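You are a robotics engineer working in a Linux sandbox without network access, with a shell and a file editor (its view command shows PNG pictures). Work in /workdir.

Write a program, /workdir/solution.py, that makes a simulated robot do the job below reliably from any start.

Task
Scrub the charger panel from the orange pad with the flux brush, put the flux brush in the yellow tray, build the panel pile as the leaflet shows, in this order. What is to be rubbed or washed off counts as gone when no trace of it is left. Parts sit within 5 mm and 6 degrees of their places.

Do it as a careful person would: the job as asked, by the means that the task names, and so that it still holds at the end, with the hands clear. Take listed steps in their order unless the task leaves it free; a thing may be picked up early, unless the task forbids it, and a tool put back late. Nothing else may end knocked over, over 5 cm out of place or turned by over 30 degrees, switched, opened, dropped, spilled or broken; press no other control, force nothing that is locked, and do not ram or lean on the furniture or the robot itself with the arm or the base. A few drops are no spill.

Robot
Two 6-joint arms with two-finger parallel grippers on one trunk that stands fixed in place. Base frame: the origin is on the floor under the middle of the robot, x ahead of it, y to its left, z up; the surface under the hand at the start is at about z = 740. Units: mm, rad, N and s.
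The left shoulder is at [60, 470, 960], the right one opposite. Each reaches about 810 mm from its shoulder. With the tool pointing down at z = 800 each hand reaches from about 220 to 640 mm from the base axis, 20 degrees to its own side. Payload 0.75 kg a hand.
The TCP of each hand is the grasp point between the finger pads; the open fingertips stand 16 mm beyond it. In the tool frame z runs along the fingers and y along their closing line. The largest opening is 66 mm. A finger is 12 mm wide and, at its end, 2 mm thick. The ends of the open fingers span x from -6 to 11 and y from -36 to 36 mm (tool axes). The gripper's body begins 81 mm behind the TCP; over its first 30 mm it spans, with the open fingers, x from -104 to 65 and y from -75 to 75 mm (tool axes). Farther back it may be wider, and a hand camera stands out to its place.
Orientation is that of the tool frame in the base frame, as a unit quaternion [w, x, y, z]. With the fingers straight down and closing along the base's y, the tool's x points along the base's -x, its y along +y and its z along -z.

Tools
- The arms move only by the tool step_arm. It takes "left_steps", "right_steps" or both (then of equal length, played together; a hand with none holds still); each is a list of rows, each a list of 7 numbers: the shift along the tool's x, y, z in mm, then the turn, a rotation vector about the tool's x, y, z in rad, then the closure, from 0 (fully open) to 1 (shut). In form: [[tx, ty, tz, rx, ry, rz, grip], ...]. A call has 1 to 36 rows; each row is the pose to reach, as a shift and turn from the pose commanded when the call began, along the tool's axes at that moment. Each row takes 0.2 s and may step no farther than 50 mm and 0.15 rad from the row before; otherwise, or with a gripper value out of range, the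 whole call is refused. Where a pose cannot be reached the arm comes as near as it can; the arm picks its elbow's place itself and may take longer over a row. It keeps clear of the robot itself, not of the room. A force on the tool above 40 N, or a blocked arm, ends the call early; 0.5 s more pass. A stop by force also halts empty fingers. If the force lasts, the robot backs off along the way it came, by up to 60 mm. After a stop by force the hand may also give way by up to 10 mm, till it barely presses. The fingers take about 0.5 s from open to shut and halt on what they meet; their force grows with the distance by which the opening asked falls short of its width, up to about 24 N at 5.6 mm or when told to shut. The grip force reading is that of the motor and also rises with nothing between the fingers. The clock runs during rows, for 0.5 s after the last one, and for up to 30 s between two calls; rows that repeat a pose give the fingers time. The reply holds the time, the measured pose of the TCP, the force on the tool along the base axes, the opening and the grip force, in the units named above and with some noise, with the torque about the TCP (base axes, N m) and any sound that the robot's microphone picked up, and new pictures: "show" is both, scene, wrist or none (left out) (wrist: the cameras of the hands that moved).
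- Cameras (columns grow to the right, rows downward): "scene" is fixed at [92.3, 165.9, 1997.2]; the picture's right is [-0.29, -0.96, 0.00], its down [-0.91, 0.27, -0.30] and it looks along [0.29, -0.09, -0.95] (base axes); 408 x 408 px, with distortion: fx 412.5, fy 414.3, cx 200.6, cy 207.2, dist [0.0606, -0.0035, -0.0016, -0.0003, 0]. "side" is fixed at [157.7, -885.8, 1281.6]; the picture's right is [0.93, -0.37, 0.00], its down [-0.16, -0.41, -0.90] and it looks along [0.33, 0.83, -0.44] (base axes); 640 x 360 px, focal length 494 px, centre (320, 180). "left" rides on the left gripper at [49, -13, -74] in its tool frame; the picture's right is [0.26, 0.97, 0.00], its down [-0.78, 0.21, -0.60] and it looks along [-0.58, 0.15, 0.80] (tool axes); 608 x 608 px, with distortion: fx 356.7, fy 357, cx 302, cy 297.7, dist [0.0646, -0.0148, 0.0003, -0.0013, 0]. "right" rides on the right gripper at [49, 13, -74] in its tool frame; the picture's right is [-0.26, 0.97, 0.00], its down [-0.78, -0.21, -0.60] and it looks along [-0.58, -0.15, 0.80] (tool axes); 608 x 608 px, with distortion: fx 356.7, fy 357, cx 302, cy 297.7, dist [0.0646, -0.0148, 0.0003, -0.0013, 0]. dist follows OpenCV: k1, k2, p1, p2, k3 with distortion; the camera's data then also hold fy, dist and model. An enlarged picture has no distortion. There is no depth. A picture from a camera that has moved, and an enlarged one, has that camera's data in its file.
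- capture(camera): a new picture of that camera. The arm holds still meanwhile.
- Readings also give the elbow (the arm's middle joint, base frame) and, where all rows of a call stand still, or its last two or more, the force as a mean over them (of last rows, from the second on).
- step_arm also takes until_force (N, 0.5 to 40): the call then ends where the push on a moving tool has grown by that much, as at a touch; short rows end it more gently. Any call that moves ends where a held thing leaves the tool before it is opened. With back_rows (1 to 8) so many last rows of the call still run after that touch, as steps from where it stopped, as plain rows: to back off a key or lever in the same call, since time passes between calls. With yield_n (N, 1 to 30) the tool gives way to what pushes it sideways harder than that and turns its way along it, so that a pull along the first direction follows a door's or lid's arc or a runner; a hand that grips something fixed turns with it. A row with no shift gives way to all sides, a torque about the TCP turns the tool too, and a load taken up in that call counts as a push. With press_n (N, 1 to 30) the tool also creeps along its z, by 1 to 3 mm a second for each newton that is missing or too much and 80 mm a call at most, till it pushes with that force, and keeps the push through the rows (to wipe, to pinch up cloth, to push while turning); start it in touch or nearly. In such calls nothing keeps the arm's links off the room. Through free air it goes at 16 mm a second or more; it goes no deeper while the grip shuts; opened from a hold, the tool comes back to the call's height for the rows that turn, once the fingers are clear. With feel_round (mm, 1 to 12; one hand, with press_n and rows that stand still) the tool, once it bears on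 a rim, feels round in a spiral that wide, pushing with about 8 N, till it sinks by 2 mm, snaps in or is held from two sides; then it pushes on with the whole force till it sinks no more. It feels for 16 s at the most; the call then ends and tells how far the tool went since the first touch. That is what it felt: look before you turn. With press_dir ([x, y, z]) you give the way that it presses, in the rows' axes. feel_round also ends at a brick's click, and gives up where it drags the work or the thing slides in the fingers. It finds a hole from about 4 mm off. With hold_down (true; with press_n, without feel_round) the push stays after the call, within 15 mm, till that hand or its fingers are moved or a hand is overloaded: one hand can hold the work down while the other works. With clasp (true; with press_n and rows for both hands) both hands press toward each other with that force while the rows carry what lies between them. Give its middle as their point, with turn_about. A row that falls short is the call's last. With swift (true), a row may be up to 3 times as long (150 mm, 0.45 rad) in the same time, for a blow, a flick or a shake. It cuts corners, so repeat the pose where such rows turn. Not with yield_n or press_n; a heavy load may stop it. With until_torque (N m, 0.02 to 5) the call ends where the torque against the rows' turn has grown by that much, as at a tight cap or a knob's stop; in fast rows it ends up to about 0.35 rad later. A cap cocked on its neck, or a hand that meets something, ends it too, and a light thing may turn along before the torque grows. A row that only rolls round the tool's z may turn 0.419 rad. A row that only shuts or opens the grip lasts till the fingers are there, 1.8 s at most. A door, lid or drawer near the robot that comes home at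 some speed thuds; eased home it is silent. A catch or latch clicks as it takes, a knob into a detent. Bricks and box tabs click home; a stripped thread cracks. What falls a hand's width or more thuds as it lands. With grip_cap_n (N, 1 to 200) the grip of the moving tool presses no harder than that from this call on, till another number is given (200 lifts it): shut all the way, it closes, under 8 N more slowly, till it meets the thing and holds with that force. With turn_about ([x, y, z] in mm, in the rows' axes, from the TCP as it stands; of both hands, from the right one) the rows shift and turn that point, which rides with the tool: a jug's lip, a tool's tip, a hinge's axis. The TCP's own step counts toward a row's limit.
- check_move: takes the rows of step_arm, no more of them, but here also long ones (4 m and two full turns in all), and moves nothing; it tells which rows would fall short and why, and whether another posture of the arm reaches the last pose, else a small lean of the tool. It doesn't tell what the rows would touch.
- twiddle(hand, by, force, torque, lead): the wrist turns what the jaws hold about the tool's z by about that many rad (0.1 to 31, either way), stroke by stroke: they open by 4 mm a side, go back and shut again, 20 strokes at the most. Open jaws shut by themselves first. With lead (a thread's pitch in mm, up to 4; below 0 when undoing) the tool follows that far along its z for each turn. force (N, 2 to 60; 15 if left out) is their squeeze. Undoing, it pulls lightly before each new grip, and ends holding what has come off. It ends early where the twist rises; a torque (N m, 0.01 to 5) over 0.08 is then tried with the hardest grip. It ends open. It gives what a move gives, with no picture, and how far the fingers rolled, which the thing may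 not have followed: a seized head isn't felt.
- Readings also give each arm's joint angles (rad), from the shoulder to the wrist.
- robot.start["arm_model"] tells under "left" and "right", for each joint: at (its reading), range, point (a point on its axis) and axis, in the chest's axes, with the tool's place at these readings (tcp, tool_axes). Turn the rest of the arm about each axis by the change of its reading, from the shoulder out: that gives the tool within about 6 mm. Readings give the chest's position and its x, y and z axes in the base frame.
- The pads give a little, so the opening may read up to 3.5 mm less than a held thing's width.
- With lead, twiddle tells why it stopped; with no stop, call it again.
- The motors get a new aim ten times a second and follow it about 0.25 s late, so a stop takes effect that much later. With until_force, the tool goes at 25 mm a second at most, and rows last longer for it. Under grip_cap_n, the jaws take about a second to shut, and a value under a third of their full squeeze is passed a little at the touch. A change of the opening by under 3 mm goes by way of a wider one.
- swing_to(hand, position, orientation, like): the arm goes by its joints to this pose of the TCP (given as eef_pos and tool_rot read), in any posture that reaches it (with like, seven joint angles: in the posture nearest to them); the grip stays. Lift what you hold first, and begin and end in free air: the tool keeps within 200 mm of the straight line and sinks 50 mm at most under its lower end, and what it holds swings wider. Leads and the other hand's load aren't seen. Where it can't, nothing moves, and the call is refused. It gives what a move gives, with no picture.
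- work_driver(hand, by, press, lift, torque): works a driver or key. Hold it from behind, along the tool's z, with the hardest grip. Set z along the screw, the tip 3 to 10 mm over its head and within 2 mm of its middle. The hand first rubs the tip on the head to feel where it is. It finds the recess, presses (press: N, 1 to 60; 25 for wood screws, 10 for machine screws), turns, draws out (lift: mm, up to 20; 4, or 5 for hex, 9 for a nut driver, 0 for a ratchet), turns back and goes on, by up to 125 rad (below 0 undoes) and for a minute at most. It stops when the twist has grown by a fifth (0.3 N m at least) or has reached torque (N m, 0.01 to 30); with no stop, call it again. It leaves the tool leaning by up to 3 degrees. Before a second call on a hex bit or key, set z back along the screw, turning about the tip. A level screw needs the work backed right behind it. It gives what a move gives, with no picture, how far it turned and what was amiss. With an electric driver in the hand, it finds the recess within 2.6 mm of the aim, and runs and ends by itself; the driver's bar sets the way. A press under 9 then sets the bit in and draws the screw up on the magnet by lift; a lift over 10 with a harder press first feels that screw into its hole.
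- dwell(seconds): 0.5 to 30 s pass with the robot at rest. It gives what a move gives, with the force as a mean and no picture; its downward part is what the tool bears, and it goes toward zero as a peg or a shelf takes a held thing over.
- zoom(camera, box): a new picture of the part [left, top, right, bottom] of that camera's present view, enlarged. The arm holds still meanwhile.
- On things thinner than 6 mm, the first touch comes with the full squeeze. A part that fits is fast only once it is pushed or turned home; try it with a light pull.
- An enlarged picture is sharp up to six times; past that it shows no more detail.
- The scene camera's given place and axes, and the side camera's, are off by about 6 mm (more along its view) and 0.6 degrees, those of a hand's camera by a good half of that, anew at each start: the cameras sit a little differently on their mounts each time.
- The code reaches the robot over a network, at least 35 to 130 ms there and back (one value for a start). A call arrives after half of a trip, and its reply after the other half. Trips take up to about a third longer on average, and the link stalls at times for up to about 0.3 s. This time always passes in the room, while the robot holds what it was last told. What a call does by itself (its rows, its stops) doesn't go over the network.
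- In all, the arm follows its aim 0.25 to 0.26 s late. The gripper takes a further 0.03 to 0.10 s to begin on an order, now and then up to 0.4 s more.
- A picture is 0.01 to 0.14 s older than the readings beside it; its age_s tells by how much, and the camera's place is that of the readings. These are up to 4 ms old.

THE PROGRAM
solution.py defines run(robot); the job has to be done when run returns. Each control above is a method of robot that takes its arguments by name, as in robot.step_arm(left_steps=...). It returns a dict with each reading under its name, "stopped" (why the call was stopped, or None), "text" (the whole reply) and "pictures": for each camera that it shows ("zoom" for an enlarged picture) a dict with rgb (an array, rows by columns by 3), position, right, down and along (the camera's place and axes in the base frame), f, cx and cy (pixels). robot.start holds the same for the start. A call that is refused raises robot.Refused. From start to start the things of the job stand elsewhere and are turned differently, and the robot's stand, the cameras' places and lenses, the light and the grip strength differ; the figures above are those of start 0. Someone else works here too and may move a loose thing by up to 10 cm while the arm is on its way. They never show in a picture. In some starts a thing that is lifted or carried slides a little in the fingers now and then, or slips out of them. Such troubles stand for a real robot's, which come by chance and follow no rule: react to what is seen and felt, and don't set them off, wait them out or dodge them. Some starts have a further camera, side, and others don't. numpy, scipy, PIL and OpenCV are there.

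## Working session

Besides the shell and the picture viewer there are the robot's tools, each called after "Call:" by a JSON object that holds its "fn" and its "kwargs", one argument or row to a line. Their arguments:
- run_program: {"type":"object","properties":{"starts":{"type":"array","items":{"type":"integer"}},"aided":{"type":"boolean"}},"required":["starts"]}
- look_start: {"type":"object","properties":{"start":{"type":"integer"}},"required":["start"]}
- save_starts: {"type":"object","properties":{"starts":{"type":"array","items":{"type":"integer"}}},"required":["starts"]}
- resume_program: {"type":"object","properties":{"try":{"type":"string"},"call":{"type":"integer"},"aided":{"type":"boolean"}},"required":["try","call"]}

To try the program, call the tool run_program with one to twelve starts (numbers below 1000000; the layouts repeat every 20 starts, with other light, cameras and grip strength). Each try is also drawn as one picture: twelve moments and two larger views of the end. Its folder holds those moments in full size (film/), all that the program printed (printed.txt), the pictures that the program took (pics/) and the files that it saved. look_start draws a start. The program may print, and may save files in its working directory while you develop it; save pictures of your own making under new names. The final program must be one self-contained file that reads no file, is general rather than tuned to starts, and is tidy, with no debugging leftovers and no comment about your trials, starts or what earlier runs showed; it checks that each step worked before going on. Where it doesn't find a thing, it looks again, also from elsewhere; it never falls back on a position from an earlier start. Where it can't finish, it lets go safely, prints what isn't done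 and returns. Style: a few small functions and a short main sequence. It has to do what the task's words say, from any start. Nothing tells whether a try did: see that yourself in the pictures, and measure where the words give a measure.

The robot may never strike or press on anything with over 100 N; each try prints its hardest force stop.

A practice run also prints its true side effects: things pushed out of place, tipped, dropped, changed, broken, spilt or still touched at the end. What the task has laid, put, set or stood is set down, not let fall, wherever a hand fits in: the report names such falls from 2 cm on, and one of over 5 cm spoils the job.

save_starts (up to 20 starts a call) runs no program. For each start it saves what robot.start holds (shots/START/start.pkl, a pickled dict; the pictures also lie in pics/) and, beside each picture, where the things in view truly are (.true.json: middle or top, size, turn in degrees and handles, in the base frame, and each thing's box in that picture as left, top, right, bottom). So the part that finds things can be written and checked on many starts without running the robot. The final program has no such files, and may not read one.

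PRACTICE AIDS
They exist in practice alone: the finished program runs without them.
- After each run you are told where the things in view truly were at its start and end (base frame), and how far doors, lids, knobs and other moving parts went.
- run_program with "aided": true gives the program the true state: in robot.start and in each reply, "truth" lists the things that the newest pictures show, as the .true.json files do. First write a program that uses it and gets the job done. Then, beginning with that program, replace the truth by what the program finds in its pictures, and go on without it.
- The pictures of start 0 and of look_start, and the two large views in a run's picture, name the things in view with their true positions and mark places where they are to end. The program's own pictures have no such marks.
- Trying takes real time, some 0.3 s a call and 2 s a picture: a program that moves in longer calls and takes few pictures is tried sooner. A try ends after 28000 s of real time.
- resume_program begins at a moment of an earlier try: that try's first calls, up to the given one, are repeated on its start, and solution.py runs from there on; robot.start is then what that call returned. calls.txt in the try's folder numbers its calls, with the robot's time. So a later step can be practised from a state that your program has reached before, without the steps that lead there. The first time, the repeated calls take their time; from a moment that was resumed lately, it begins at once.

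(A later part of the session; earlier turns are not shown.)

```bash
cd /workdir && cat src/e_*.py
```

```text
# ---------------------------------------------------------------- the workplace

ROBOT = [((-260, -620, 760), (170, 620, 835)), ((-230, -40, 0), (-130, 40, 2000))]
ON_BENCH = spread((30, 30, 0.01), (0.01, 0.01, 15))
ANYHOW = spread((30, 30, 10), (3, 3, 15))
ALL_ROUND = np.arange(0, 360, 10) * DEG
LAYOUT = [('carrier', [('carrier', np.eye(4))], 1), ('tray', [('tray', np.eye(4))], 1),
          ('pad', [('pad', np.eye(4)), ('panel', raised(PARTS_DOWN, PAD))], 1),
          ('panel', [('panel', np.eye(4))], 5), ('brush', [('brush', ON_ITS_SIDE)], 1)]


def place(group, T):
    return [Thing(kind, T @ local) for kind, local in group]


def shift(things, D):
    for thing in things:
        thing.T = D @ thing.T


def neighbours(cell, things, reach=260):
    return [other for other in cell.but(things) if distance(other.T, things[0].T) < reach and other.kind != 'leaflet']


def upright(thing):
    """A frame at the thing whose z axis points up."""
    return pose(thing.T[:3, 3])


class Cell:
    """The robot and what is known of the things round it."""

    def __init__(self, robot):
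        self.robot, self.reply = robot, robot.start
        self.scene = robot.start['pictures']['scene']
        self.scene_error = np.zeros(6)
        self.things, self.pile, self.furniture, self.area, self.calibrated = [], [], [], None, False
        self.arms = [Arm(self, 'left'), Arm(self, 'right')]

    def call(self, name, **arguments):
        try:
            reply = getattr(self.robot, name)(**arguments)
        except self.robot.Refused as refusal:
            raise Trouble(f'{name} was refused: {refusal}')
        if 'left_eef_pos' in reply:
            self.reply = reply
        for arm in self.arms:
            if arm.held:
                arm.held.T = arm.tool @ arm.in_hand
        return reply

    def all(self, *kinds):
        return [thing for thing in self.things if thing.kind in kinds]

    def one(self, kind):
        return self.all(kind)[0]

    def but(self, things):
        return [thing for thing in self.things if thing not in things]

    def busy_arm(self):
        return next((arm for arm in self.arms if arm.held), None)

    def blocks(self, arm=None, without=(), floor=0.0):
        """Everything that this arm must keep clear of, as inverse poses and half sizes of boxes."""
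        boxes = [(np.eye(4), *box) for box in [((0, -2000, 0), (2000, 2000, BENCH + floor))] + ROBOT + self.furniture]
        boxes += [(thing.T, *box) for thing in self.but(without) for box in thing.model.blocks]
        for other in self.arms:
            if arm and other is not arm:
                balls = other.balls(other.q)[0]
                boxes += [(np.eye(4), (part[:, :3] - part[:, 3:]).min(0), (part[:, :3] + part[:, 3:]).max(0))
                          for part in (balls[:-12], balls[-12:-9], balls[-9:-6], balls[-6:])]
        return (np.array([inv(T @ pose(np.add(low, high) / 2)) for T, low, high in boxes]),
                np.array([np.subtract(high, low) / 2 for _, low, high in boxes]))

    def scene_camera(self, error):
        return camera_pose(self.scene) @ pose(error[:3], error[3:])

    def scene_view(self, points):
        """An enlarged picture of these points from the scene camera."""
        C = self.scene_camera(self.scene_error)
        pixels, size = View.of(self.scene, C).pixels(points), len(self.scene['rgb'])
        half = np.clip(np.ptp(pixels, axis=0).max() / 2 + 8, size / 12, size / 2)
        middle = np.clip((pixels.min(0) + pixels.max(0)) / 2, half, size - half)
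        box = [int(round(v)) for v in (*(middle - half), *(middle + half))]
        blockers = np.vstack([arm.balls(arm.q)[0] + [0, 0, 0, 4] for arm in self.arms])
        return View.of(self.call('zoom', camera='scene', box=box)['pictures']['zoom'], C, blockers)

    def close_up(self, things, margin=15):
        points = np.vstack([apply(thing.T, thing.shell()) for thing in things])
        return self.scene_view(np.vstack([points + [dx, dy, 0] for dx in (-margin, margin) for dy in (-margin, margin)]))

    def overview(self):
        return self.scene_view([(x, y, BENCH) for x in (200, 760) for y in (-560, 620)])

    def hand_view(self, arm):
        picture = self.call('capture', camera=arm.hand)['pictures'][arm.hand]
        fingers = finger_balls(arm.reading('grip_width'))
        fingers = np.c_[apply(arm.tool, fingers[:, :3]), fingers[:, 3] + 1.5]
        return View.of(picture, arm.camera(arm.read_joints(), arm.errors), fingers)


def candidates(view, group, centre, reach, yaws=ALL_ROUND):
    """Where on the bench the group may stand, as (score, things)."""
    T = flat(*centre, 0)
    return [(score, place(group, D @ T)) for score, D in search(view, place(group, T), T[:3, 3], reach, -np.asarray(yaws), 4.0, -UP)]


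def facing_right(view, things, choices):
    """Of the turns that look much alike, the one that fits best."""
    def agreement(things):
        drawn, owner = draw(view, things)
        mask = cv2.dilate((owner > 0).astype(np.uint8), np.ones((5, 5))) > view.hidden
        a, b = detail(drawn)[mask], detail(view.rgb)[mask]
        return (a * b).sum() / np.sqrt((a * a).sum() * (b * b).sum() + 1e-9)

    hub, tried = upright(things[0]), []
    for turn in choices:
        spun = moved(things, hub @ pose(turn=(0, 0, turn)) @ inv(hub))
        found = fit(view, spun, hub, ON_BENCH, reaches=(6, 3))
        tried.append((agreement(moved(spun, found.D)), moved(spun, found.D)))
    return max(tried, key=lambda item: item[0])[1]


def label_side(view, T):
    """The carrier's pose, turned so that its label lies at -y."""
    grey = view.rgb.min(2)
    def brightness(T):
        strip = apply(T, [(x, y, FLOOR) for x in range(-28, 29) for y in (-97, -96, -95)])
        return cv2.remap(grey, np.float32(view.pixels(strip))[None], None, cv2.INTER_LINEAR).mean()

    return max((T, T @ pose(turn=(0, 0, np.pi))), key=brightness)


def confirm(cell, things, sigma=ON_BENCH, others=()):
    """Look closely at things that were found roughly; returns the picture if they are there, and corrects their poses."""
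    view, first = cell.close_up(things), things[0]
    shift(things, fit(view, things, upright(first), sigma, others, reaches=(16, 8, 4)).D)
    if first.kind == 'carrier':
        shift(things, label_side(view, facing_right(view, things, (0, np.pi / 2))[0].T) @ inv(first.T))
    for thing in things:
        if thing.kind == 'panel' and first.kind != 'carrier':
            thing.T = facing_right(view, [thing], (0, np.pi))[0].T
    found = fit(view, things, upright(first), sigma, others, reaches=(4, 3))
    shift(things, found.D)
    DEBUG(view, first, replace(found, D=np.eye(4)), cell)
    return view if found.holds(6, 0.2 if first.kind == 'leaflet' else 0.5) else None


def discover(cell, guesses, known, sigma=ON_BENCH, patience=4):
    """Look closely at the best guesses that are none of the known things; yields those that hold, with their pictures."""
    tried = []
    for _, things in sorted(guesses, key=lambda guess: -guess[0]):
        first = things[0]
        if first.T[0, 3] < 180 or any(other.kind == first.kind and np.linalg.norm((first.T - other.T)[:2, 3]) < 50 for other in known + tried):
            continue
        tried += [replace(first), first]
        view = confirm(cell, things, sigma)
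        if view:
            yield things, view
        elif not (patience := patience - 1):
            return


def survey(cell):
    """Find all the things, and from them the shelf and the wall cabinet."""
    sights, cell.things = [], []
    for name, group, count in LAYOUT + [('rack', RACK, 1), ('leaflet', [('leaflet', LEANING)], 1)]:
        middle = np.mean([thing.T[:2, 3] for thing in cell.all('panel', 'carrier')] or [(480, 0)], axis=0)
        centre, reach, yaws = {'rack': (middle + [0, 370], 180, np.arange(-130, -49, 5) * DEG),
                               'leaflet': (middle + [200, -60], 200, np.arange(-110, -69, 5) * DEG)}.get(name, ((480, 0), 560, ALL_ROUND))
        for attempt in range(3):
            overview = cell.overview() if attempt or not sights else overview
            found = list(itertools.islice(discover(cell, candidates(overview, group, centre, reach, yaws), cell.things), count))
            cell.things += [thing for things, _ in found for thing in things]
            sights, count = sights + found, count - len(found)
            if not count:
                break
        else:
            raise Trouble(f'no {name} was found')
    left = cell.one('holder').T[1, 3] + 150
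    cell.furniture = [((middle[0], left, 0), (2000, 2000, 2000)), ((middle[0] + 290, -2000, 1050), (2000, 2000, 2000))]
    cell.area = cv2.convexHull(np.float32(np.vstack([apply(t.T, t.shell())[:, :2] for t in cell.but(cell.all('leaflet'))])))
    return sights


def open_groups(cell):
    """The things that can be seen from above, in groups that move as one."""
    rack = cell.one('holder')
    standing = [sheet for sheet in cell.all(*THICK) if sheet not in cell.pile and distance(sheet.T, rack.T) < 120]
    groups = [[cell.one('carrier')] + cell.pile, [rack] + standing]
    return groups + [[thing] for thing in cell.but(sum(groups, []) + cell.all('leaflet') + [arm.held for arm in cell.arms])]


def track(cell, view, things, sigma, reaches):
    """Fit things where they were; a panel's four boards are alike, so it may fit better one board further along."""
    T, others = things[0].T, neighbours(cell, things)
    found = fit(view, things, upright(things[0]), sigma, others, reaches=reaches)
    for step in (40, -40) if things[0].kind == 'panel' and not found.holds(share=0.9) else ():
        other = fit(view, things, upright(things[0]), sigma, others, T @ pose((step, 0, 0)) @ inv(T), reaches)
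        found = other if other.holds(found.good + 4, found.good / max(found.visible, 1) + 0.1) else found
    DEBUG(view, things[0], found, cell)
    return found


def travelled(thing, D):
    """How far this motion takes any part of the thing sideways."""
    return np.linalg.norm((apply(D @ thing.T, thing.shell()) - apply(thing.T, thing.shell()))[:, :2], axis=1).max()


def follow_up(cell, things, view=None):
    """Correct the poses of things that are about where they were; tells whether they are."""
    found = track(cell, view or cell.close_up(things), things, ON_BENCH, (14, 6, 3))
    if found.holds(6, 0.8):
        shift(things, found.D)
    return found.holds(6, 0.8)


def ground(cell, T):
    """How high above the bench a thing comes to lie here."""
    if np.all(np.abs(apply(inv(cell.one('carrier').T), T[:3, 3])[:2]) < 100):
        return max([FLOOR] + [sheet.T[2, 3] - BENCH + 1 for sheet in cell.pile if sheet.kind in THICK])
    return PAD * np.all(np.abs(apply(inv(cell.one('pad').T), T[:3, 3])[:2]) < (95, 50))


def find_again(cell, things):
    """Search for things that were moved or have fallen: first near their last place, then all over the bench."""
    first, yaw = things[0], yaw_of(things[0].T)
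    known = [thing for thing in cell.but(things) if thing not in cell.pile[:len(cell.pile) // 3 * 3]]
    for centre, reach, yaws, sigma in ((first.T[:2, 3], 130, yaw + np.arange(-30, 31, 5) * DEG, ON_BENCH),
                                       ((480, 0), 560, ALL_ROUND, ON_BENCH), ((480, 0), 560, ALL_ROUND, ANYHOW)):
        overview = cell.overview()
        if first.kind in RESTING:
            guesses = [guess for way in RESTING[first.kind] for height in {0, PAD, ground(cell, cell.one('carrier').T)}
                       for guess in candidates(overview, [(first.kind, raised(way, height))], centre, reach, yaws)
                       if ground(cell, guess[1][0].T) == height]
        else:
            foot = inv(flat(*first.T[:2, 3], yaw))
            guesses = candidates(overview, [(thing.kind, foot @ thing.T) for thing in things], centre, reach, yaws)
        for found, _ in discover(cell, guesses, known, sigma):
            return shift(things, found[0].T @ inv(first.T))
    raise Trouble(f'the {first.kind} was not found again')


def refresh(cell):
    """Look at everything anew."""
    lost = [things for things in open_groups(cell) if not follow_up(cell, things)]
    for things in sorted(lost, key=lambda things: things[0].kind in RESTING):
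        find_again(cell, things)


def stow(arm):
    """Draw the arm straight back and up from wherever it starts, then turn it out of the picture."""
    folded = np.r_[arm.q[0], PARKED[1:3], arm.q[3], PARKED[4], arm.q[5]]
    high = np.r_[folded[0], -0.55, 1.75, folded[3], 1.9, folded[5]]
    way = [arm.q, high, np.r_[PARKED[0], high[1:3], 0, high[4], PARKED[5]], PARKED]
    arm.follow(np.vstack([joint_line(a, b, 15)[1:] for a, b in zip(way, way[1:])]))
    arm.take_over()


def viewpoints(cell, arm, count):
    """Postures, as unlike each other as can be, from which the hand's camera sees a panel."""
    rng, blocks, options = np.random.default_rng(0), cell.blocks(arm), []
    panels = [panel for panel in cell.all('panel') if panel.T[2, 2] > 0]
    for _ in range(1500):
        panel = panels[rng.integers(len(panels))]
        C = axes((0, 0, 0), (*rng.uniform(-0.7, 0.7, 2), -1), (0, 1, 0)) @ pose(turn=(0, 0, rng.uniform(-np.pi, np.pi)))
        q = inverse(arm.hand, pose(panel.T[:3, 3] - C[:3, 2] * rng.uniform(200, 260)) @ C @ inv(arm.mount))
        if q is not None and np.abs(q[[3, 5]]).max() < 2 and q[2] > 0.8 and arm.clearance(q, blocks)[0] > 55:
            options.append(q)
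    if len(options) < count:
        raise Trouble(f'the {arm.hand} hand has no view of a panel')
    chosen = [min(options, key=lambda q: np.abs(q[3:] - [0, 1.3, 0.5]).sum())]
    while len(chosen) < count:
        chosen.append(max(options, key=lambda q: min(np.linalg.norm((q - c) * [2, 2, 1, 1, 1.5, 0.5]) for c in chosen)))
    return chosen[:1] + sorted(chosen[1:], key=lambda q: q[5])


def adjust(cell, panels, sightings):
    """Fit the errors of both arms and of all cameras, and the panels' places, to every sighting."""
    def unpack(x):
        return x[:6], (x[6:18], x[18:30]), [panel.T @ flat(*v, 0) for panel, v in zip(panels, x[30:].reshape(-1, 3))]

    def residuals(x):
        scene, errors, poses = unpack(x)
        out = [x / sigma]
        for arm, joints, view, matches in sightings:
            C = arm.camera(joints, errors[cell.arms.index(arm)]) if arm else cell.scene_camera(scene)
            out.append(misses(replace(view, C=C), poses, matches).ravel())
        return np.concatenate(out)

    per_arm = np.r_[np.array([0.7, 0.7, 0.7, 3, 3, 3]) * DEG, spread(2.5, 0.3)]
    sigma = np.r_[spread((5, 5, 10), 0.5), per_arm, per_arm, np.tile([100, 100, 1], len(panels))]
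    start = np.r_[cell.scene_error, cell.arms[0].errors, cell.arms[1].errors, np.zeros(3 * len(panels))]
    solved = least_squares(residuals, start, x_scale='jac', loss='soft_l1', max_nfev=10)
    before = cell.scene_camera(cell.scene_error)
    cell.scene_error, errors, poses = unpack(solved.x)
    for arm, found in zip(cell.arms, errors):
        arm.errors = found
    for thing in cell.but(panels):
        seen = cell.scene_camera(cell.scene_error) @ inv(before) @ thing.T
        eye, height = cell.scene_camera(cell.scene_error)[:3, 3], thing.T[2, 3]
        point = eye + (seen[:3, 3] - eye) * (height - eye[2]) / (seen[2, 3] - eye[2])
        thing.T = pose(point - thing.T[:3, 3]) @ thing.T
    for panel, T in zip(panels, poses):
        panel.T = T


def calibrate(cell, sights):
    """Let each hand look at the panels from several sides, to learn where it truly is."""
    panels = [panel for panel in cell.all('panel') if panel.T[2, 2] > 0]
    sightings = []
    for things, view in sights:
        if things[0] in panels:
            matches = fit(view, things, upright(things[0]), spread(20, 2), reaches=(4, 3)).matches
            sightings.append((None, None, view, [matches[0] + panels.index(things[0])] + matches[1:]))
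    for arm in cell.arms:
        seen = 0
        for q in viewpoints(cell, arm, 5):
            arm.travel(q)
            view = cell.hand_view(arm)
            centre = view.C[:3, 3] + view.C[:3, 2] * 230
            near = [panel for panel in panels if np.linalg.norm(panel.T[:3, 3] - centre) < 230]
            fits = [fit(view, panels, view.C, spread(15, 5), start=D, reaches=(12, 6, 3)) for _, D in
                    search(view, near, centre, 25 if seen else 60, np.array([0] if seen else [-4, 0, 4]) * DEG, 2.5)[:1 if seen else 3]]
            best = max(fits, key=lambda found: found.good, default=None)
            if best and best.holds(20):
                sightings.append((arm, arm.read_joints(), view, best.matches))
                adjust(cell, panels, sightings)
                seen += 1
        arm.park()
        if seen < 3:
            raise Trouble(f'the {arm.hand} hand could not be calibrated')

    cell.calibrated = True
```

```bash
cd /workdir && cat src/f_*.py src/g_*.py
```

```text
# ---------------------------------------------------------------- taking and setting down

NEAR = spread((15, 15, 3), (0.7, 0.7, 8))
SLENDER = spread((15, 15, 0.3), (0.2, 0.2, 8))
IN_HAND = spread(8, 8)


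@dataclass
class Hold:
    G: np.ndarray        # the tool's pose in the thing's frame
    opening: float
    widths: tuple        # the least and the most that the shut fingers may read
    cost: float


def room(arm, poses, blocks, **how):
    """The least gap on the way through these tool poses; far below zero where the arm cannot follow them."""
    path = []
    for T in poses:
        path.append(inverse(arm.hand, T))
        if path[-1] is None or np.abs(path[-1] - path[-min(2, len(path))]).max() > 1.1:
            return -1000.0
    spare = np.minimum(path - LOW, HIGH - path) * [20, 80, 32, 20, 60, 20]
    return min(arm.clearance(path, blocks, **how).min(), 5 + spare.min())


def backed(T, way):
    return T @ pose((0, 0, -way))


def clear_height(cell, T):
    """How far a thing at T has to be raised to be free of the carrier's posts, or of its neighbours."""
    return max(35.0, BENCH + 95 - T[2, 3]) if distance(cell.one('carrier').T, T) < 130 else 35.0


def look(cell, arm, thing, sigma=None):
    """Correct a thing's pose from a picture of the hand's camera."""
    view, sigma = cell.hand_view(arm), (SLENDER if thing.kind == 'brush' else NEAR) if sigma is None else sigma
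    for reaches in ((12, 5, 3), (32, 14, 6, 3)):
        found = track(cell, view, [thing], sigma, reaches)
        if found.holds(min(10, len(thing.model.marks) // 6), 0.55) and (thing is arm.held or travelled(thing, found.D) < 20):
            return shift([thing], found.D)
    raise Trouble(f'the {thing.kind} is not where it was')


def approach(cell, arm, thing, T, opening):
    """Bring the hand to where it sees the thing and has a straight way on to T, and look."""
    blocks = cell.blocks(arm, [thing])
    options = [backed(T, 75), raised(backed(T, 45), 25), raised(T, 60), backed(T, 40), raised(T, 25)]
    arm.travel(next((V for V in options if room(arm, [V, *between(V, T, 20)], blocks, opening=opening, skip=3) > 4), T), opening=opening)
    look(cell, arm, thing)


def grasp(arm, thing, hold):
    arm.width = arm.grip(0)
    SAY('width', arm.width)
    if not hold.widths[0] <= arm.width <= hold.widths[1]:
        raise Trouble(f'the fingers missed the {thing.kind}')
    arm.held, arm.hold, arm.in_hand, arm.came_from = thing, hold, inv(arm.tool) @ thing.T, thing.T


def holding(arm):
    return arm.held is not None and arm.reading('grip_width') > 0.45 * arm.width


def check_hold(cell, arm):
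    """Feel that the thing is still in the fingers and, for a panel held from above, see how it lies in them."""
    if not holding(arm):
        raise Trouble(f'the {arm.held.kind} has slipped out of the fingers')
    if arm.held.kind == 'panel' and isinstance(arm.hold, Hold):
        look(cell, arm, arm.held, IN_HAND)
        arm.in_hand = inv(arm.tool) @ arm.held.T


def check_below(cell, arm, point, kinds=('carrier', 'tray', 'pad')):
    """Make sure that what the hand has come to was not moved meanwhile, as far as that can be seen."""
    thing, in_sight = min(cell.all(*kinds), key=lambda thing: np.linalg.norm(thing.T[:3, 3] - point)), 0
    if np.linalg.norm(thing.T[:3, 3] - point) > 110:
        return
    for picture, sigma in ((lambda: cell.close_up([thing]), ON_BENCH), (lambda: cell.hand_view(arm), NEAR)):
        found = track(cell, picture(), [thing], sigma, (10, 4, 3))
        if found.holds(5) and travelled(thing, found.D) < 6:
            return
        in_sight = max(in_sight, found.visible)
    if in_sight > 10:
        raise Trouble(f'the {thing.kind} is not where it was')


def land(arm, T):
    """Go the last bit down to T: once more if friction holds the hand back, and easing off if it bears on something."""
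    arm.glide(T, pace=0.12)
    NOTE('landed', arm, T)
    lag, push = arm.tool[2, 3] - T[2, 3], arm.reading('force')[2]
    if lag > 1 and push > 13:
        arm.glide(raised(T, lag + 0.5), pace=0.12)
    elif lag > 2 and push < 8:
        arm.settle(inverse(arm.hand, T, SLACK), 2, 1)
    NOTE('   then', arm, T)
    return arm.tool[2, 3] - T[2, 3]


def take(cell, arm, thing, hold):
    """Take a thing from above and lift it clear."""
    approach(cell, arm, thing, raised(thing.T @ hold.G, 18), hold.opening)
    arm.glide(raised(thing.T @ hold.G, 18), within=2.5)
    look(cell, arm, thing)
    T = thing.T @ hold.G
    arm.glide(raised(T, 13), pace=0.2, within=1.2)
    if land(arm, T) > 7:
        raise Trouble(f'the fingers did not get down beside the {thing.kind}')
    grasp(arm, thing, hold)
    arm.glide(raised(T, clear_height(cell, thing.T)), pace=0.25)
    check_hold(cell, arm)


def carry(cell, arm, goal):
    """Bring the held thing over its goal."""
    arm.travel(raised(goal, clear_height(cell, goal)) @ inv(arm.in_hand))
    check_below(cell, arm, goal[:3, 3])
    check_hold(cell, arm)


def set_down(cell, arm, goal, within=0.9):
    T, height = goal @ inv(arm.in_hand), clear_height(cell, goal)
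    arm.glide(raised(T, height), raised(T, 22), pace=0.3, within=2.5 * within)
    arm.glide(raised(T, 6), pace=0.15, within=within)
    NOTE('over goal', arm, raised(T, 6))
    land(arm, T)
    arm.held.T, arm.held = goal, None
    arm.grip(arm.width + 8)
    arm.glide(raised(T, 14), pace=0.12)
    arm.glide(raised(T, height), pace=0.4)


def put_back(cell, arm):
    carry(cell, arm, arm.came_from)
    set_down(cell, arm, arm.came_from)


def panel_holds():
    """The ways to hold a panel by one of its transformers, the tool leaning about its closing line."""
    holds = []
    for x, (closing, middle, opening, widths, cost), sign, lean in itertools.product(
            (-60, -20, 20, 60), (((1, 0, 0), (5.3, -8), 34, (16, 26), 0), ((0, 1, 0), (4, -7), 25, (12, 19), 8)), (1, -1),
            np.array([0, 12, -12, 24, -24, 32, -32, 39, -39, 46, -46]) * DEG):
        z = rot(np.multiply(closing, lean)) @ -UP
        tips = np.array([x + middle[0], middle[1], 5.5 + 6 * abs(np.sin(lean))]) + z * [5, 5, 0]
        G = axes(tips, z, np.multiply(closing, sign)) @ pose((-2.5, 0, -16))
        holds.append(Hold(G, opening, widths, cost + 25 * lean ** 2 + abs(x) / 10))
    return holds


def brush_holds(up):
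    """Holds on the slanted neck of the brush from above, the tool leaning about its closing line."""
    holds, across = [], np.array([0.56, 0.83, 0])
    for lean, side in itertools.product(np.array([0, 10, 20, 30, -12, -24]) * DEG, (1, -1)):
        z = rot(-across * lean * up) @ (-UP * up)
        tips = np.array([7, -2, 0]) + z * (5.3 - 6 * np.sin(abs(lean))) / np.cos(lean)
        holds.append(Hold(axes(tips, z, across * side) @ pose((-2.5, 0, -16)), 30, (6, 16), abs(lean) * 10))
    return holds


HOLDS = {('panel', True): panel_holds(), ('brush', True): brush_holds(1), ('brush', False): brush_holds(-1)}


def holds(thing):
    return HOLDS[thing.kind, thing.kind == 'panel' or thing.T[2, 2] > 0]


def hold_costs(cell, thing, T):
    """For each arm and each hold, how cramped it is to take or set down the thing at T."""
    rooms, height = [], clear_height(cell, T)
    for arm in cell.arms:
        blocks = cell.blocks(arm, [thing])
        rooms.append([room(arm, [raised(T @ hold.G, h) for h in (0, height / 2, height)], blocks, opening=hold.opening, skip=3)
                      for hold in holds(thing)])
    return np.where(np.array(rooms) > 3, 2 * np.maximum(12 - np.array(rooms), 0), np.inf)


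def best_hold(cell, thing, costs):
    """The least cost, and the arm and hold that it belongs to."""
    costs = costs + [hold.cost for hold in holds(thing)]
    arm, hold = np.unravel_index(costs.argmin(), costs.shape)
    return costs.min(), cell.arms[arm], holds(thing)[hold]


def free_spots(cell, thing):
    """Poses on the pad or the bench where the thing lies clear of everything, those between the arms first."""
    pad, shell = cell.one('pad'), thing.shell(20)
    lying = RESTING[thing.kind][int(thing.kind == 'brush' and thing.T[2, 2] < 0)]
    on_pad = [pad.T @ flat(0, 0, yaw, PAD) for yaw in (0, np.pi) if thing.kind == 'panel']
    grid = [flat(x, y, yaw * DEG) @ lying for x in range(240, 660, 30) for y in range(-450, 420, 30) for yaw in range(0, 360, 30)
            if cv2.pointPolygonTest(cell.area, (x, y), True) > 30]
    for poses, without in ((on_pad, [thing, pad]), (sorted(grid, key=lambda T: abs(T[1, 3]) + T[0, 3] / 3), [thing])):
        back, half = cell.blocks(without=without)
        for T in poses:
            if gaps(level(apply(T, shell), 0)[None], (back[1:], half[1:]))[0] > 14 and all(
                    cv2.pointPolygonTest(cell.area, point, True) > -15 for point in apply(T, thing.shell(200))[:, :2].tolist()):
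                yield T


def plan_hop(cell, thing, target):
    """The best move, as (cost, arm, hold, spot), to a free spot from which the thing can go on at the target's costs."""
    start, plans = hold_costs(cell, thing, thing.T), []
    for spot in itertools.islice(free_spots(cell, thing), 300 if np.isfinite(start).any() else 0):
        costs = hold_costs(cell, thing, spot)
        cost, arm, hold = best_hold(cell, thing, start + costs)
        cost += best_hold(cell, thing, costs + target)[0]
        plans += [(cost, arm, hold, spot)] if cost < np.inf else []
        if len(plans) > 12:
            break
    return min(plans, key=lambda plan: plan[0], default=None)


def move(cell, thing, arm, hold, goal):
    take(cell, arm, thing, hold)
    carry(cell, arm, goal)
    set_down(cell, arm, goal)
    arm.park()


# ---------------------------------------------------------------- plates pinched at an edge

@dataclass
class Pinch:
    point: tuple         # where the fingers cross the edge, in the thing's frame
    inward: tuple        # the way from there into the plate
    span: float          # how far off the opposite support is
    sink: float          # how far below the laid plate the lower finger can go
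    angle: float         # of the fingers, in the plate's plane
    side: int            # on which side of the plate the tool's y axis lies
    widths = (0.4, 6)

    def edge(self, T):
        """A frame on the edge of the plate lying at T: x into the plate, z up."""
        normal = T[:3, 2] * np.sign(T[2, 2])
        return axes(apply(T, self.point), normal, np.cross(normal, T[:3, :3] @ self.inward))

    @property
    def G(self):
        tips = np.add(self.point, np.multiply(self.inward, 14))
        return axes(tips, rot(UP * self.angle) @ self.inward, UP * self.side) @ pose((-2.5, 0, -16))


def hinged(span, tilt, drop=0.0):
    """An edge's pose in its frame when the plate is tilted about its opposite support, which lies `drop` lower."""
    return pose((span, 0, -drop), (0, tilt, 0)) @ pose((-span, 0, drop))


def laying(pinch, G, goal, tilt, steep, height):
    """Tool poses that bring the far edge down first, then lower the near edge on the lower finger and draw out."""
    E = pinch.edge(goal)
    local = inv(E) @ goal @ G
    depth, way = apply(local, (2.5, 0, 16))[0], E[:3, 0]
    down = E @ hinged(pinch.span, tilt) @ local
    low, free = [E @ pose(tip, (0, steep, 0)) @ pose((-depth, 0, WIDE / 2)) @ local
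                 for tip in ((min(depth, 14), 0, 3 - pinch.sink / 5), (min(depth, 14) / 2.5, 0, 3 - pinch.sink))]
    return [raised(down, height), down, low, free, pose(-16 * way + UP) @ free, pose(-33 * way + 45 * UP) @ free]


def best_laying(cell, arm, pinch, goal, blocks, least):
    """The flattest way to lay a plate at its goal that leaves the arm room, as (cost, tilt, steep)."""
    best, height, G = (np.inf, 0, 0), clear_height(cell, goal), pinch.G
    for tilt in np.arange(10, 51, 5) * DEG:
        above, down = laying(pinch, G, goal, tilt, tilt, height)[:2]
        first = room(arm, [above, down], blocks, opening=0, skip=3)
        if first < 5:
            continue
        for steep in max(tilt, least) + np.arange(0, 25, 6) * DEG:
            low, *leaving = laying(pinch, G, goal, tilt, steep, height)[2:]
            gap = min(first, room(arm, [down, *between(down, low, 30, 0.2), *leaving], blocks, opening=WIDE, skip=4) + 4)
            if gap >= 5 and steep < tilt + 30 * DEG:
                best = min(best, ((tilt + steep) / DEG / 3 + 2 * max(14 - gap, 0), tilt, steep))
        if tilt / DEG / 1.5 > best[0]:
            break
    return best


def measure_plate(cell, arm):
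    """See from above how the pinched plate lies in the fingers."""
    check_hold(cell, arm)
    plate = arm.held
    view = cell.close_up([plate])
    for reaches in ((16, 6, 3), (45, 16, 6, 3)):
        found = fit(view, [plate], plate.T, spread((12, 12, 0.4), (0.3, 0.3, 6)), neighbours(cell, [plate]), reaches=reaches)
        DEBUG(view, plate, found, cell)
        if found.holds(8, 0.6):
            arm.in_hand = inv(arm.tool) @ found.D @ plate.T
            return


def lay(cell, arm, pinch, goal, tilt, steep):
    def poses():
        return laying(pinch, inv(arm.in_hand), goal, tilt, steep, clear_height(cell, goal))

    arm.travel(poses()[0])
    check_below(cell, arm, goal[:3, 3])
    measure_plate(cell, arm)
    above, down, low, free, out, away = poses()
    arm.glide(raised(above, -12), pace=0.3, within=1.0)
    NOTE('above', arm, raised(above, -12))
    for T in between(raised(above, -12), raised(down, 1), 22):
        arm.glide(T, pace=0.15)
        NOTE('down', arm, T)
    check_hold(cell, arm)
    arm.held.T, arm.held = goal, None
    way = between(down, low, 4, 0.02)
    arm.glide(*way, openings=np.minimum(np.linspace(4, 1.3 * WIDE, len(way)), WIDE), pace=0.2)
    NOTE('low', arm, low)
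    SNAP(cell, arm)
    arm.glide(free, pace=0.1)
    NOTE('free', arm, free)
    arm.glide(out, pace=0.2)
    arm.glide(away, pace=0.4)


# ---------------------------------------------------------------- sheets

SHEET_OPENING = 26.0


def sheet_goals(T):
    """The poses in which a sheet lies the same as at T."""
    return [T @ pose(turn=turn) for turn in np.vstack([np.zeros(3), np.eye(3) * np.pi])]


def drawing_out(sheet, pinch):
    """Tool poses from above the standing sheet to the pinch, and up out of the rack."""
    return [sheet.T @ pose((0, way, 0)) @ pinch.G for way in (37, 0, 58)]


def plan_sheet(cell, sheet, goal):
    """The best way to lay a sheet. The posts cannot hold the cover back, so there the finger sinks clear before it draws out."""
    plans, sink = [], 11 if sheet.kind == 'cover' else 2
    for arm in cell.arms:
        blocks = cell.blocks(arm, [sheet])
        for x, angle, side in itertools.product((0, -22, 22, -44, 44), np.array([0, -20, 20, -38, 38]) * DEG, (1, -1)):
            pinch, cost = Pinch((x, 93, 0), (0, -1, 0), 172, sink, angle, side), abs(x) / 10 + abs(angle) * 10
            if cost + 12 > min([plan[0] for plan in plans], default=np.inf) or room(arm, drawing_out(sheet, pinch), blocks, opening=SHEET_OPENING) < 5:
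                continue
            for T in sheet_goals(goal):
                more, tilt, steep = best_laying(cell, arm, pinch, T, blocks, 22 * DEG)
                plans.append((cost + more, arm, pinch, T, tilt, steep))
    best = min(plans, key=lambda plan: plan[0], default=[np.inf])
    if best[0] == np.inf:
        raise Trouble(f'no way to bring the {sheet.kind} to the carrier')
    return best[1:]


def move_sheet(cell, sheet, goal):
    arm, pinch, goal, tilt, steep = plan_sheet(cell, sheet, goal)
    SAY(arm.hand, pinch, tilt / DEG, steep / DEG)
    arm.travel(raised(drawing_out(sheet, pinch)[0], 25), opening=SHEET_OPENING)
    look(cell, arm, sheet, spread((3, 3, 1), (0.5, 0.5, 1)))
    above, at, up = drawing_out(sheet, pinch)
    arm.glide(above, within=2)
    arm.glide(at, pace=0.25, within=2)
    NOTE('at sheet', arm, at)
    grasp(arm, sheet, pinch)
    arm.glide(up, pace=0.2)
    check_hold(cell, arm)
    lay(cell, arm, pinch, goal, tilt, steep)
    arm.park()


# ---------------------------------------------------------------- turning a panel over

LIFT_OPENINGS = np.linspace(36, 6, 7)


def panel_pinches():
    """The places on a panel's edges where a finger fits in between the parts, with their costs."""
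    long_edges = [(-43, ((-7.5, 0), (-3, -20), (-12.5, 20), (-2, -38), (-15, 38))), (43, ((7, 0), (3, -20), (9.5, 20), (-2, -40), (10, 40)))]
    sites = [((x + step, y), (0, -np.sign(y)), 86, angle) for y, ways in long_edges for x, angle in ways for step in (0, -40, 40)]
    sites += [((80, -32), (-1, 0), 160, angle) for angle in (0, -20, 20, -40)] + [((-80, 32), (1, 0), 160, angle) for angle in (0, -20, -40)]
    return [(np.hypot(*point) / 5 + abs(angle) / 4, Pinch((*point, BOARD / 2), (*inward, 0), span, 0, angle * DEG, side))
            for point, inward, span, angle in sites for side in (1, -1)]


def lifting(panel, pinch, tilt):
    """Tool poses that put the lower finger under the edge, then raise that edge about the far parts till the board lies along it."""
    E = pinch.edge(panel.T)
    local = inv(E) @ panel.T @ pinch.G
    edges = [hinged(pinch.span - 9, angle, 15)[:3, 3] for angle in np.linspace(0, tilt, len(LIFT_OPENINGS))]
    slack = np.linspace(4.5, -1, len(edges))
    poses = [E @ pose(edge, (0, tilt, 0)) @ pose((0, 0, opening / 2 - gap)) @ local for edge, opening, gap in zip(edges, LIFT_OPENINGS, slack)]
    return [backed(poses[0], 28)] + poses


def lift_options(cell, panel):
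    """The ways to pick up a panel that lies parts down, best first, as (cost, arm, pinch, tilt)."""
    options = []
    for arm in cell.arms:
        blocks = cell.blocks(arm, [panel])
        for cost, pinch in panel_pinches():
            ways = []
            for tilt in np.arange(30, 56, 5) * DEG:
                poses = lifting(panel, pinch, tilt)
                gap = room(arm, poses + [raised(poses[-1], 35)], blocks, opening=LIFT_OPENINGS[0], skip=4)
                if gap > 4:
                    ways.append((cost + tilt / DEG / 2 + 2 * max(12 - gap, 0), arm, pinch, tilt))
            options += sorted(ways, key=lambda way: way[0])[:1]
    return sorted(options, key=lambda option: option[0])


def lift_by_edge(cell, arm, panel, pinch, tilt):
    approach(cell, arm, panel, lifting(panel, pinch, tilt)[0], LIFT_OPENINGS[0])
    arm.glide(lifting(panel, pinch, tilt)[0], within=2.5)
    look(cell, arm, panel)
    near, under, *rising = lifting(panel, pinch, tilt)
    arm.glide(backed(under, 18), pace=0.2, within=1.0)
    arm.glide(under, pace=0.15)
    NOTE('under', arm, under)
    SNAP(cell, arm)
    arm.glide(*rising, openings=LIFT_OPENINGS[1:], pace=0.15)
    NOTE('risen', arm, rising[-1])
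    SNAP(cell, arm)
    grasp(arm, panel, pinch)
    arm.in_hand = inv(pinch.G)
    arm.glide(raised(arm.tool, 35), pace=0.25)
    SNAP(cell, arm)
    check_hold(cell, arm)
```

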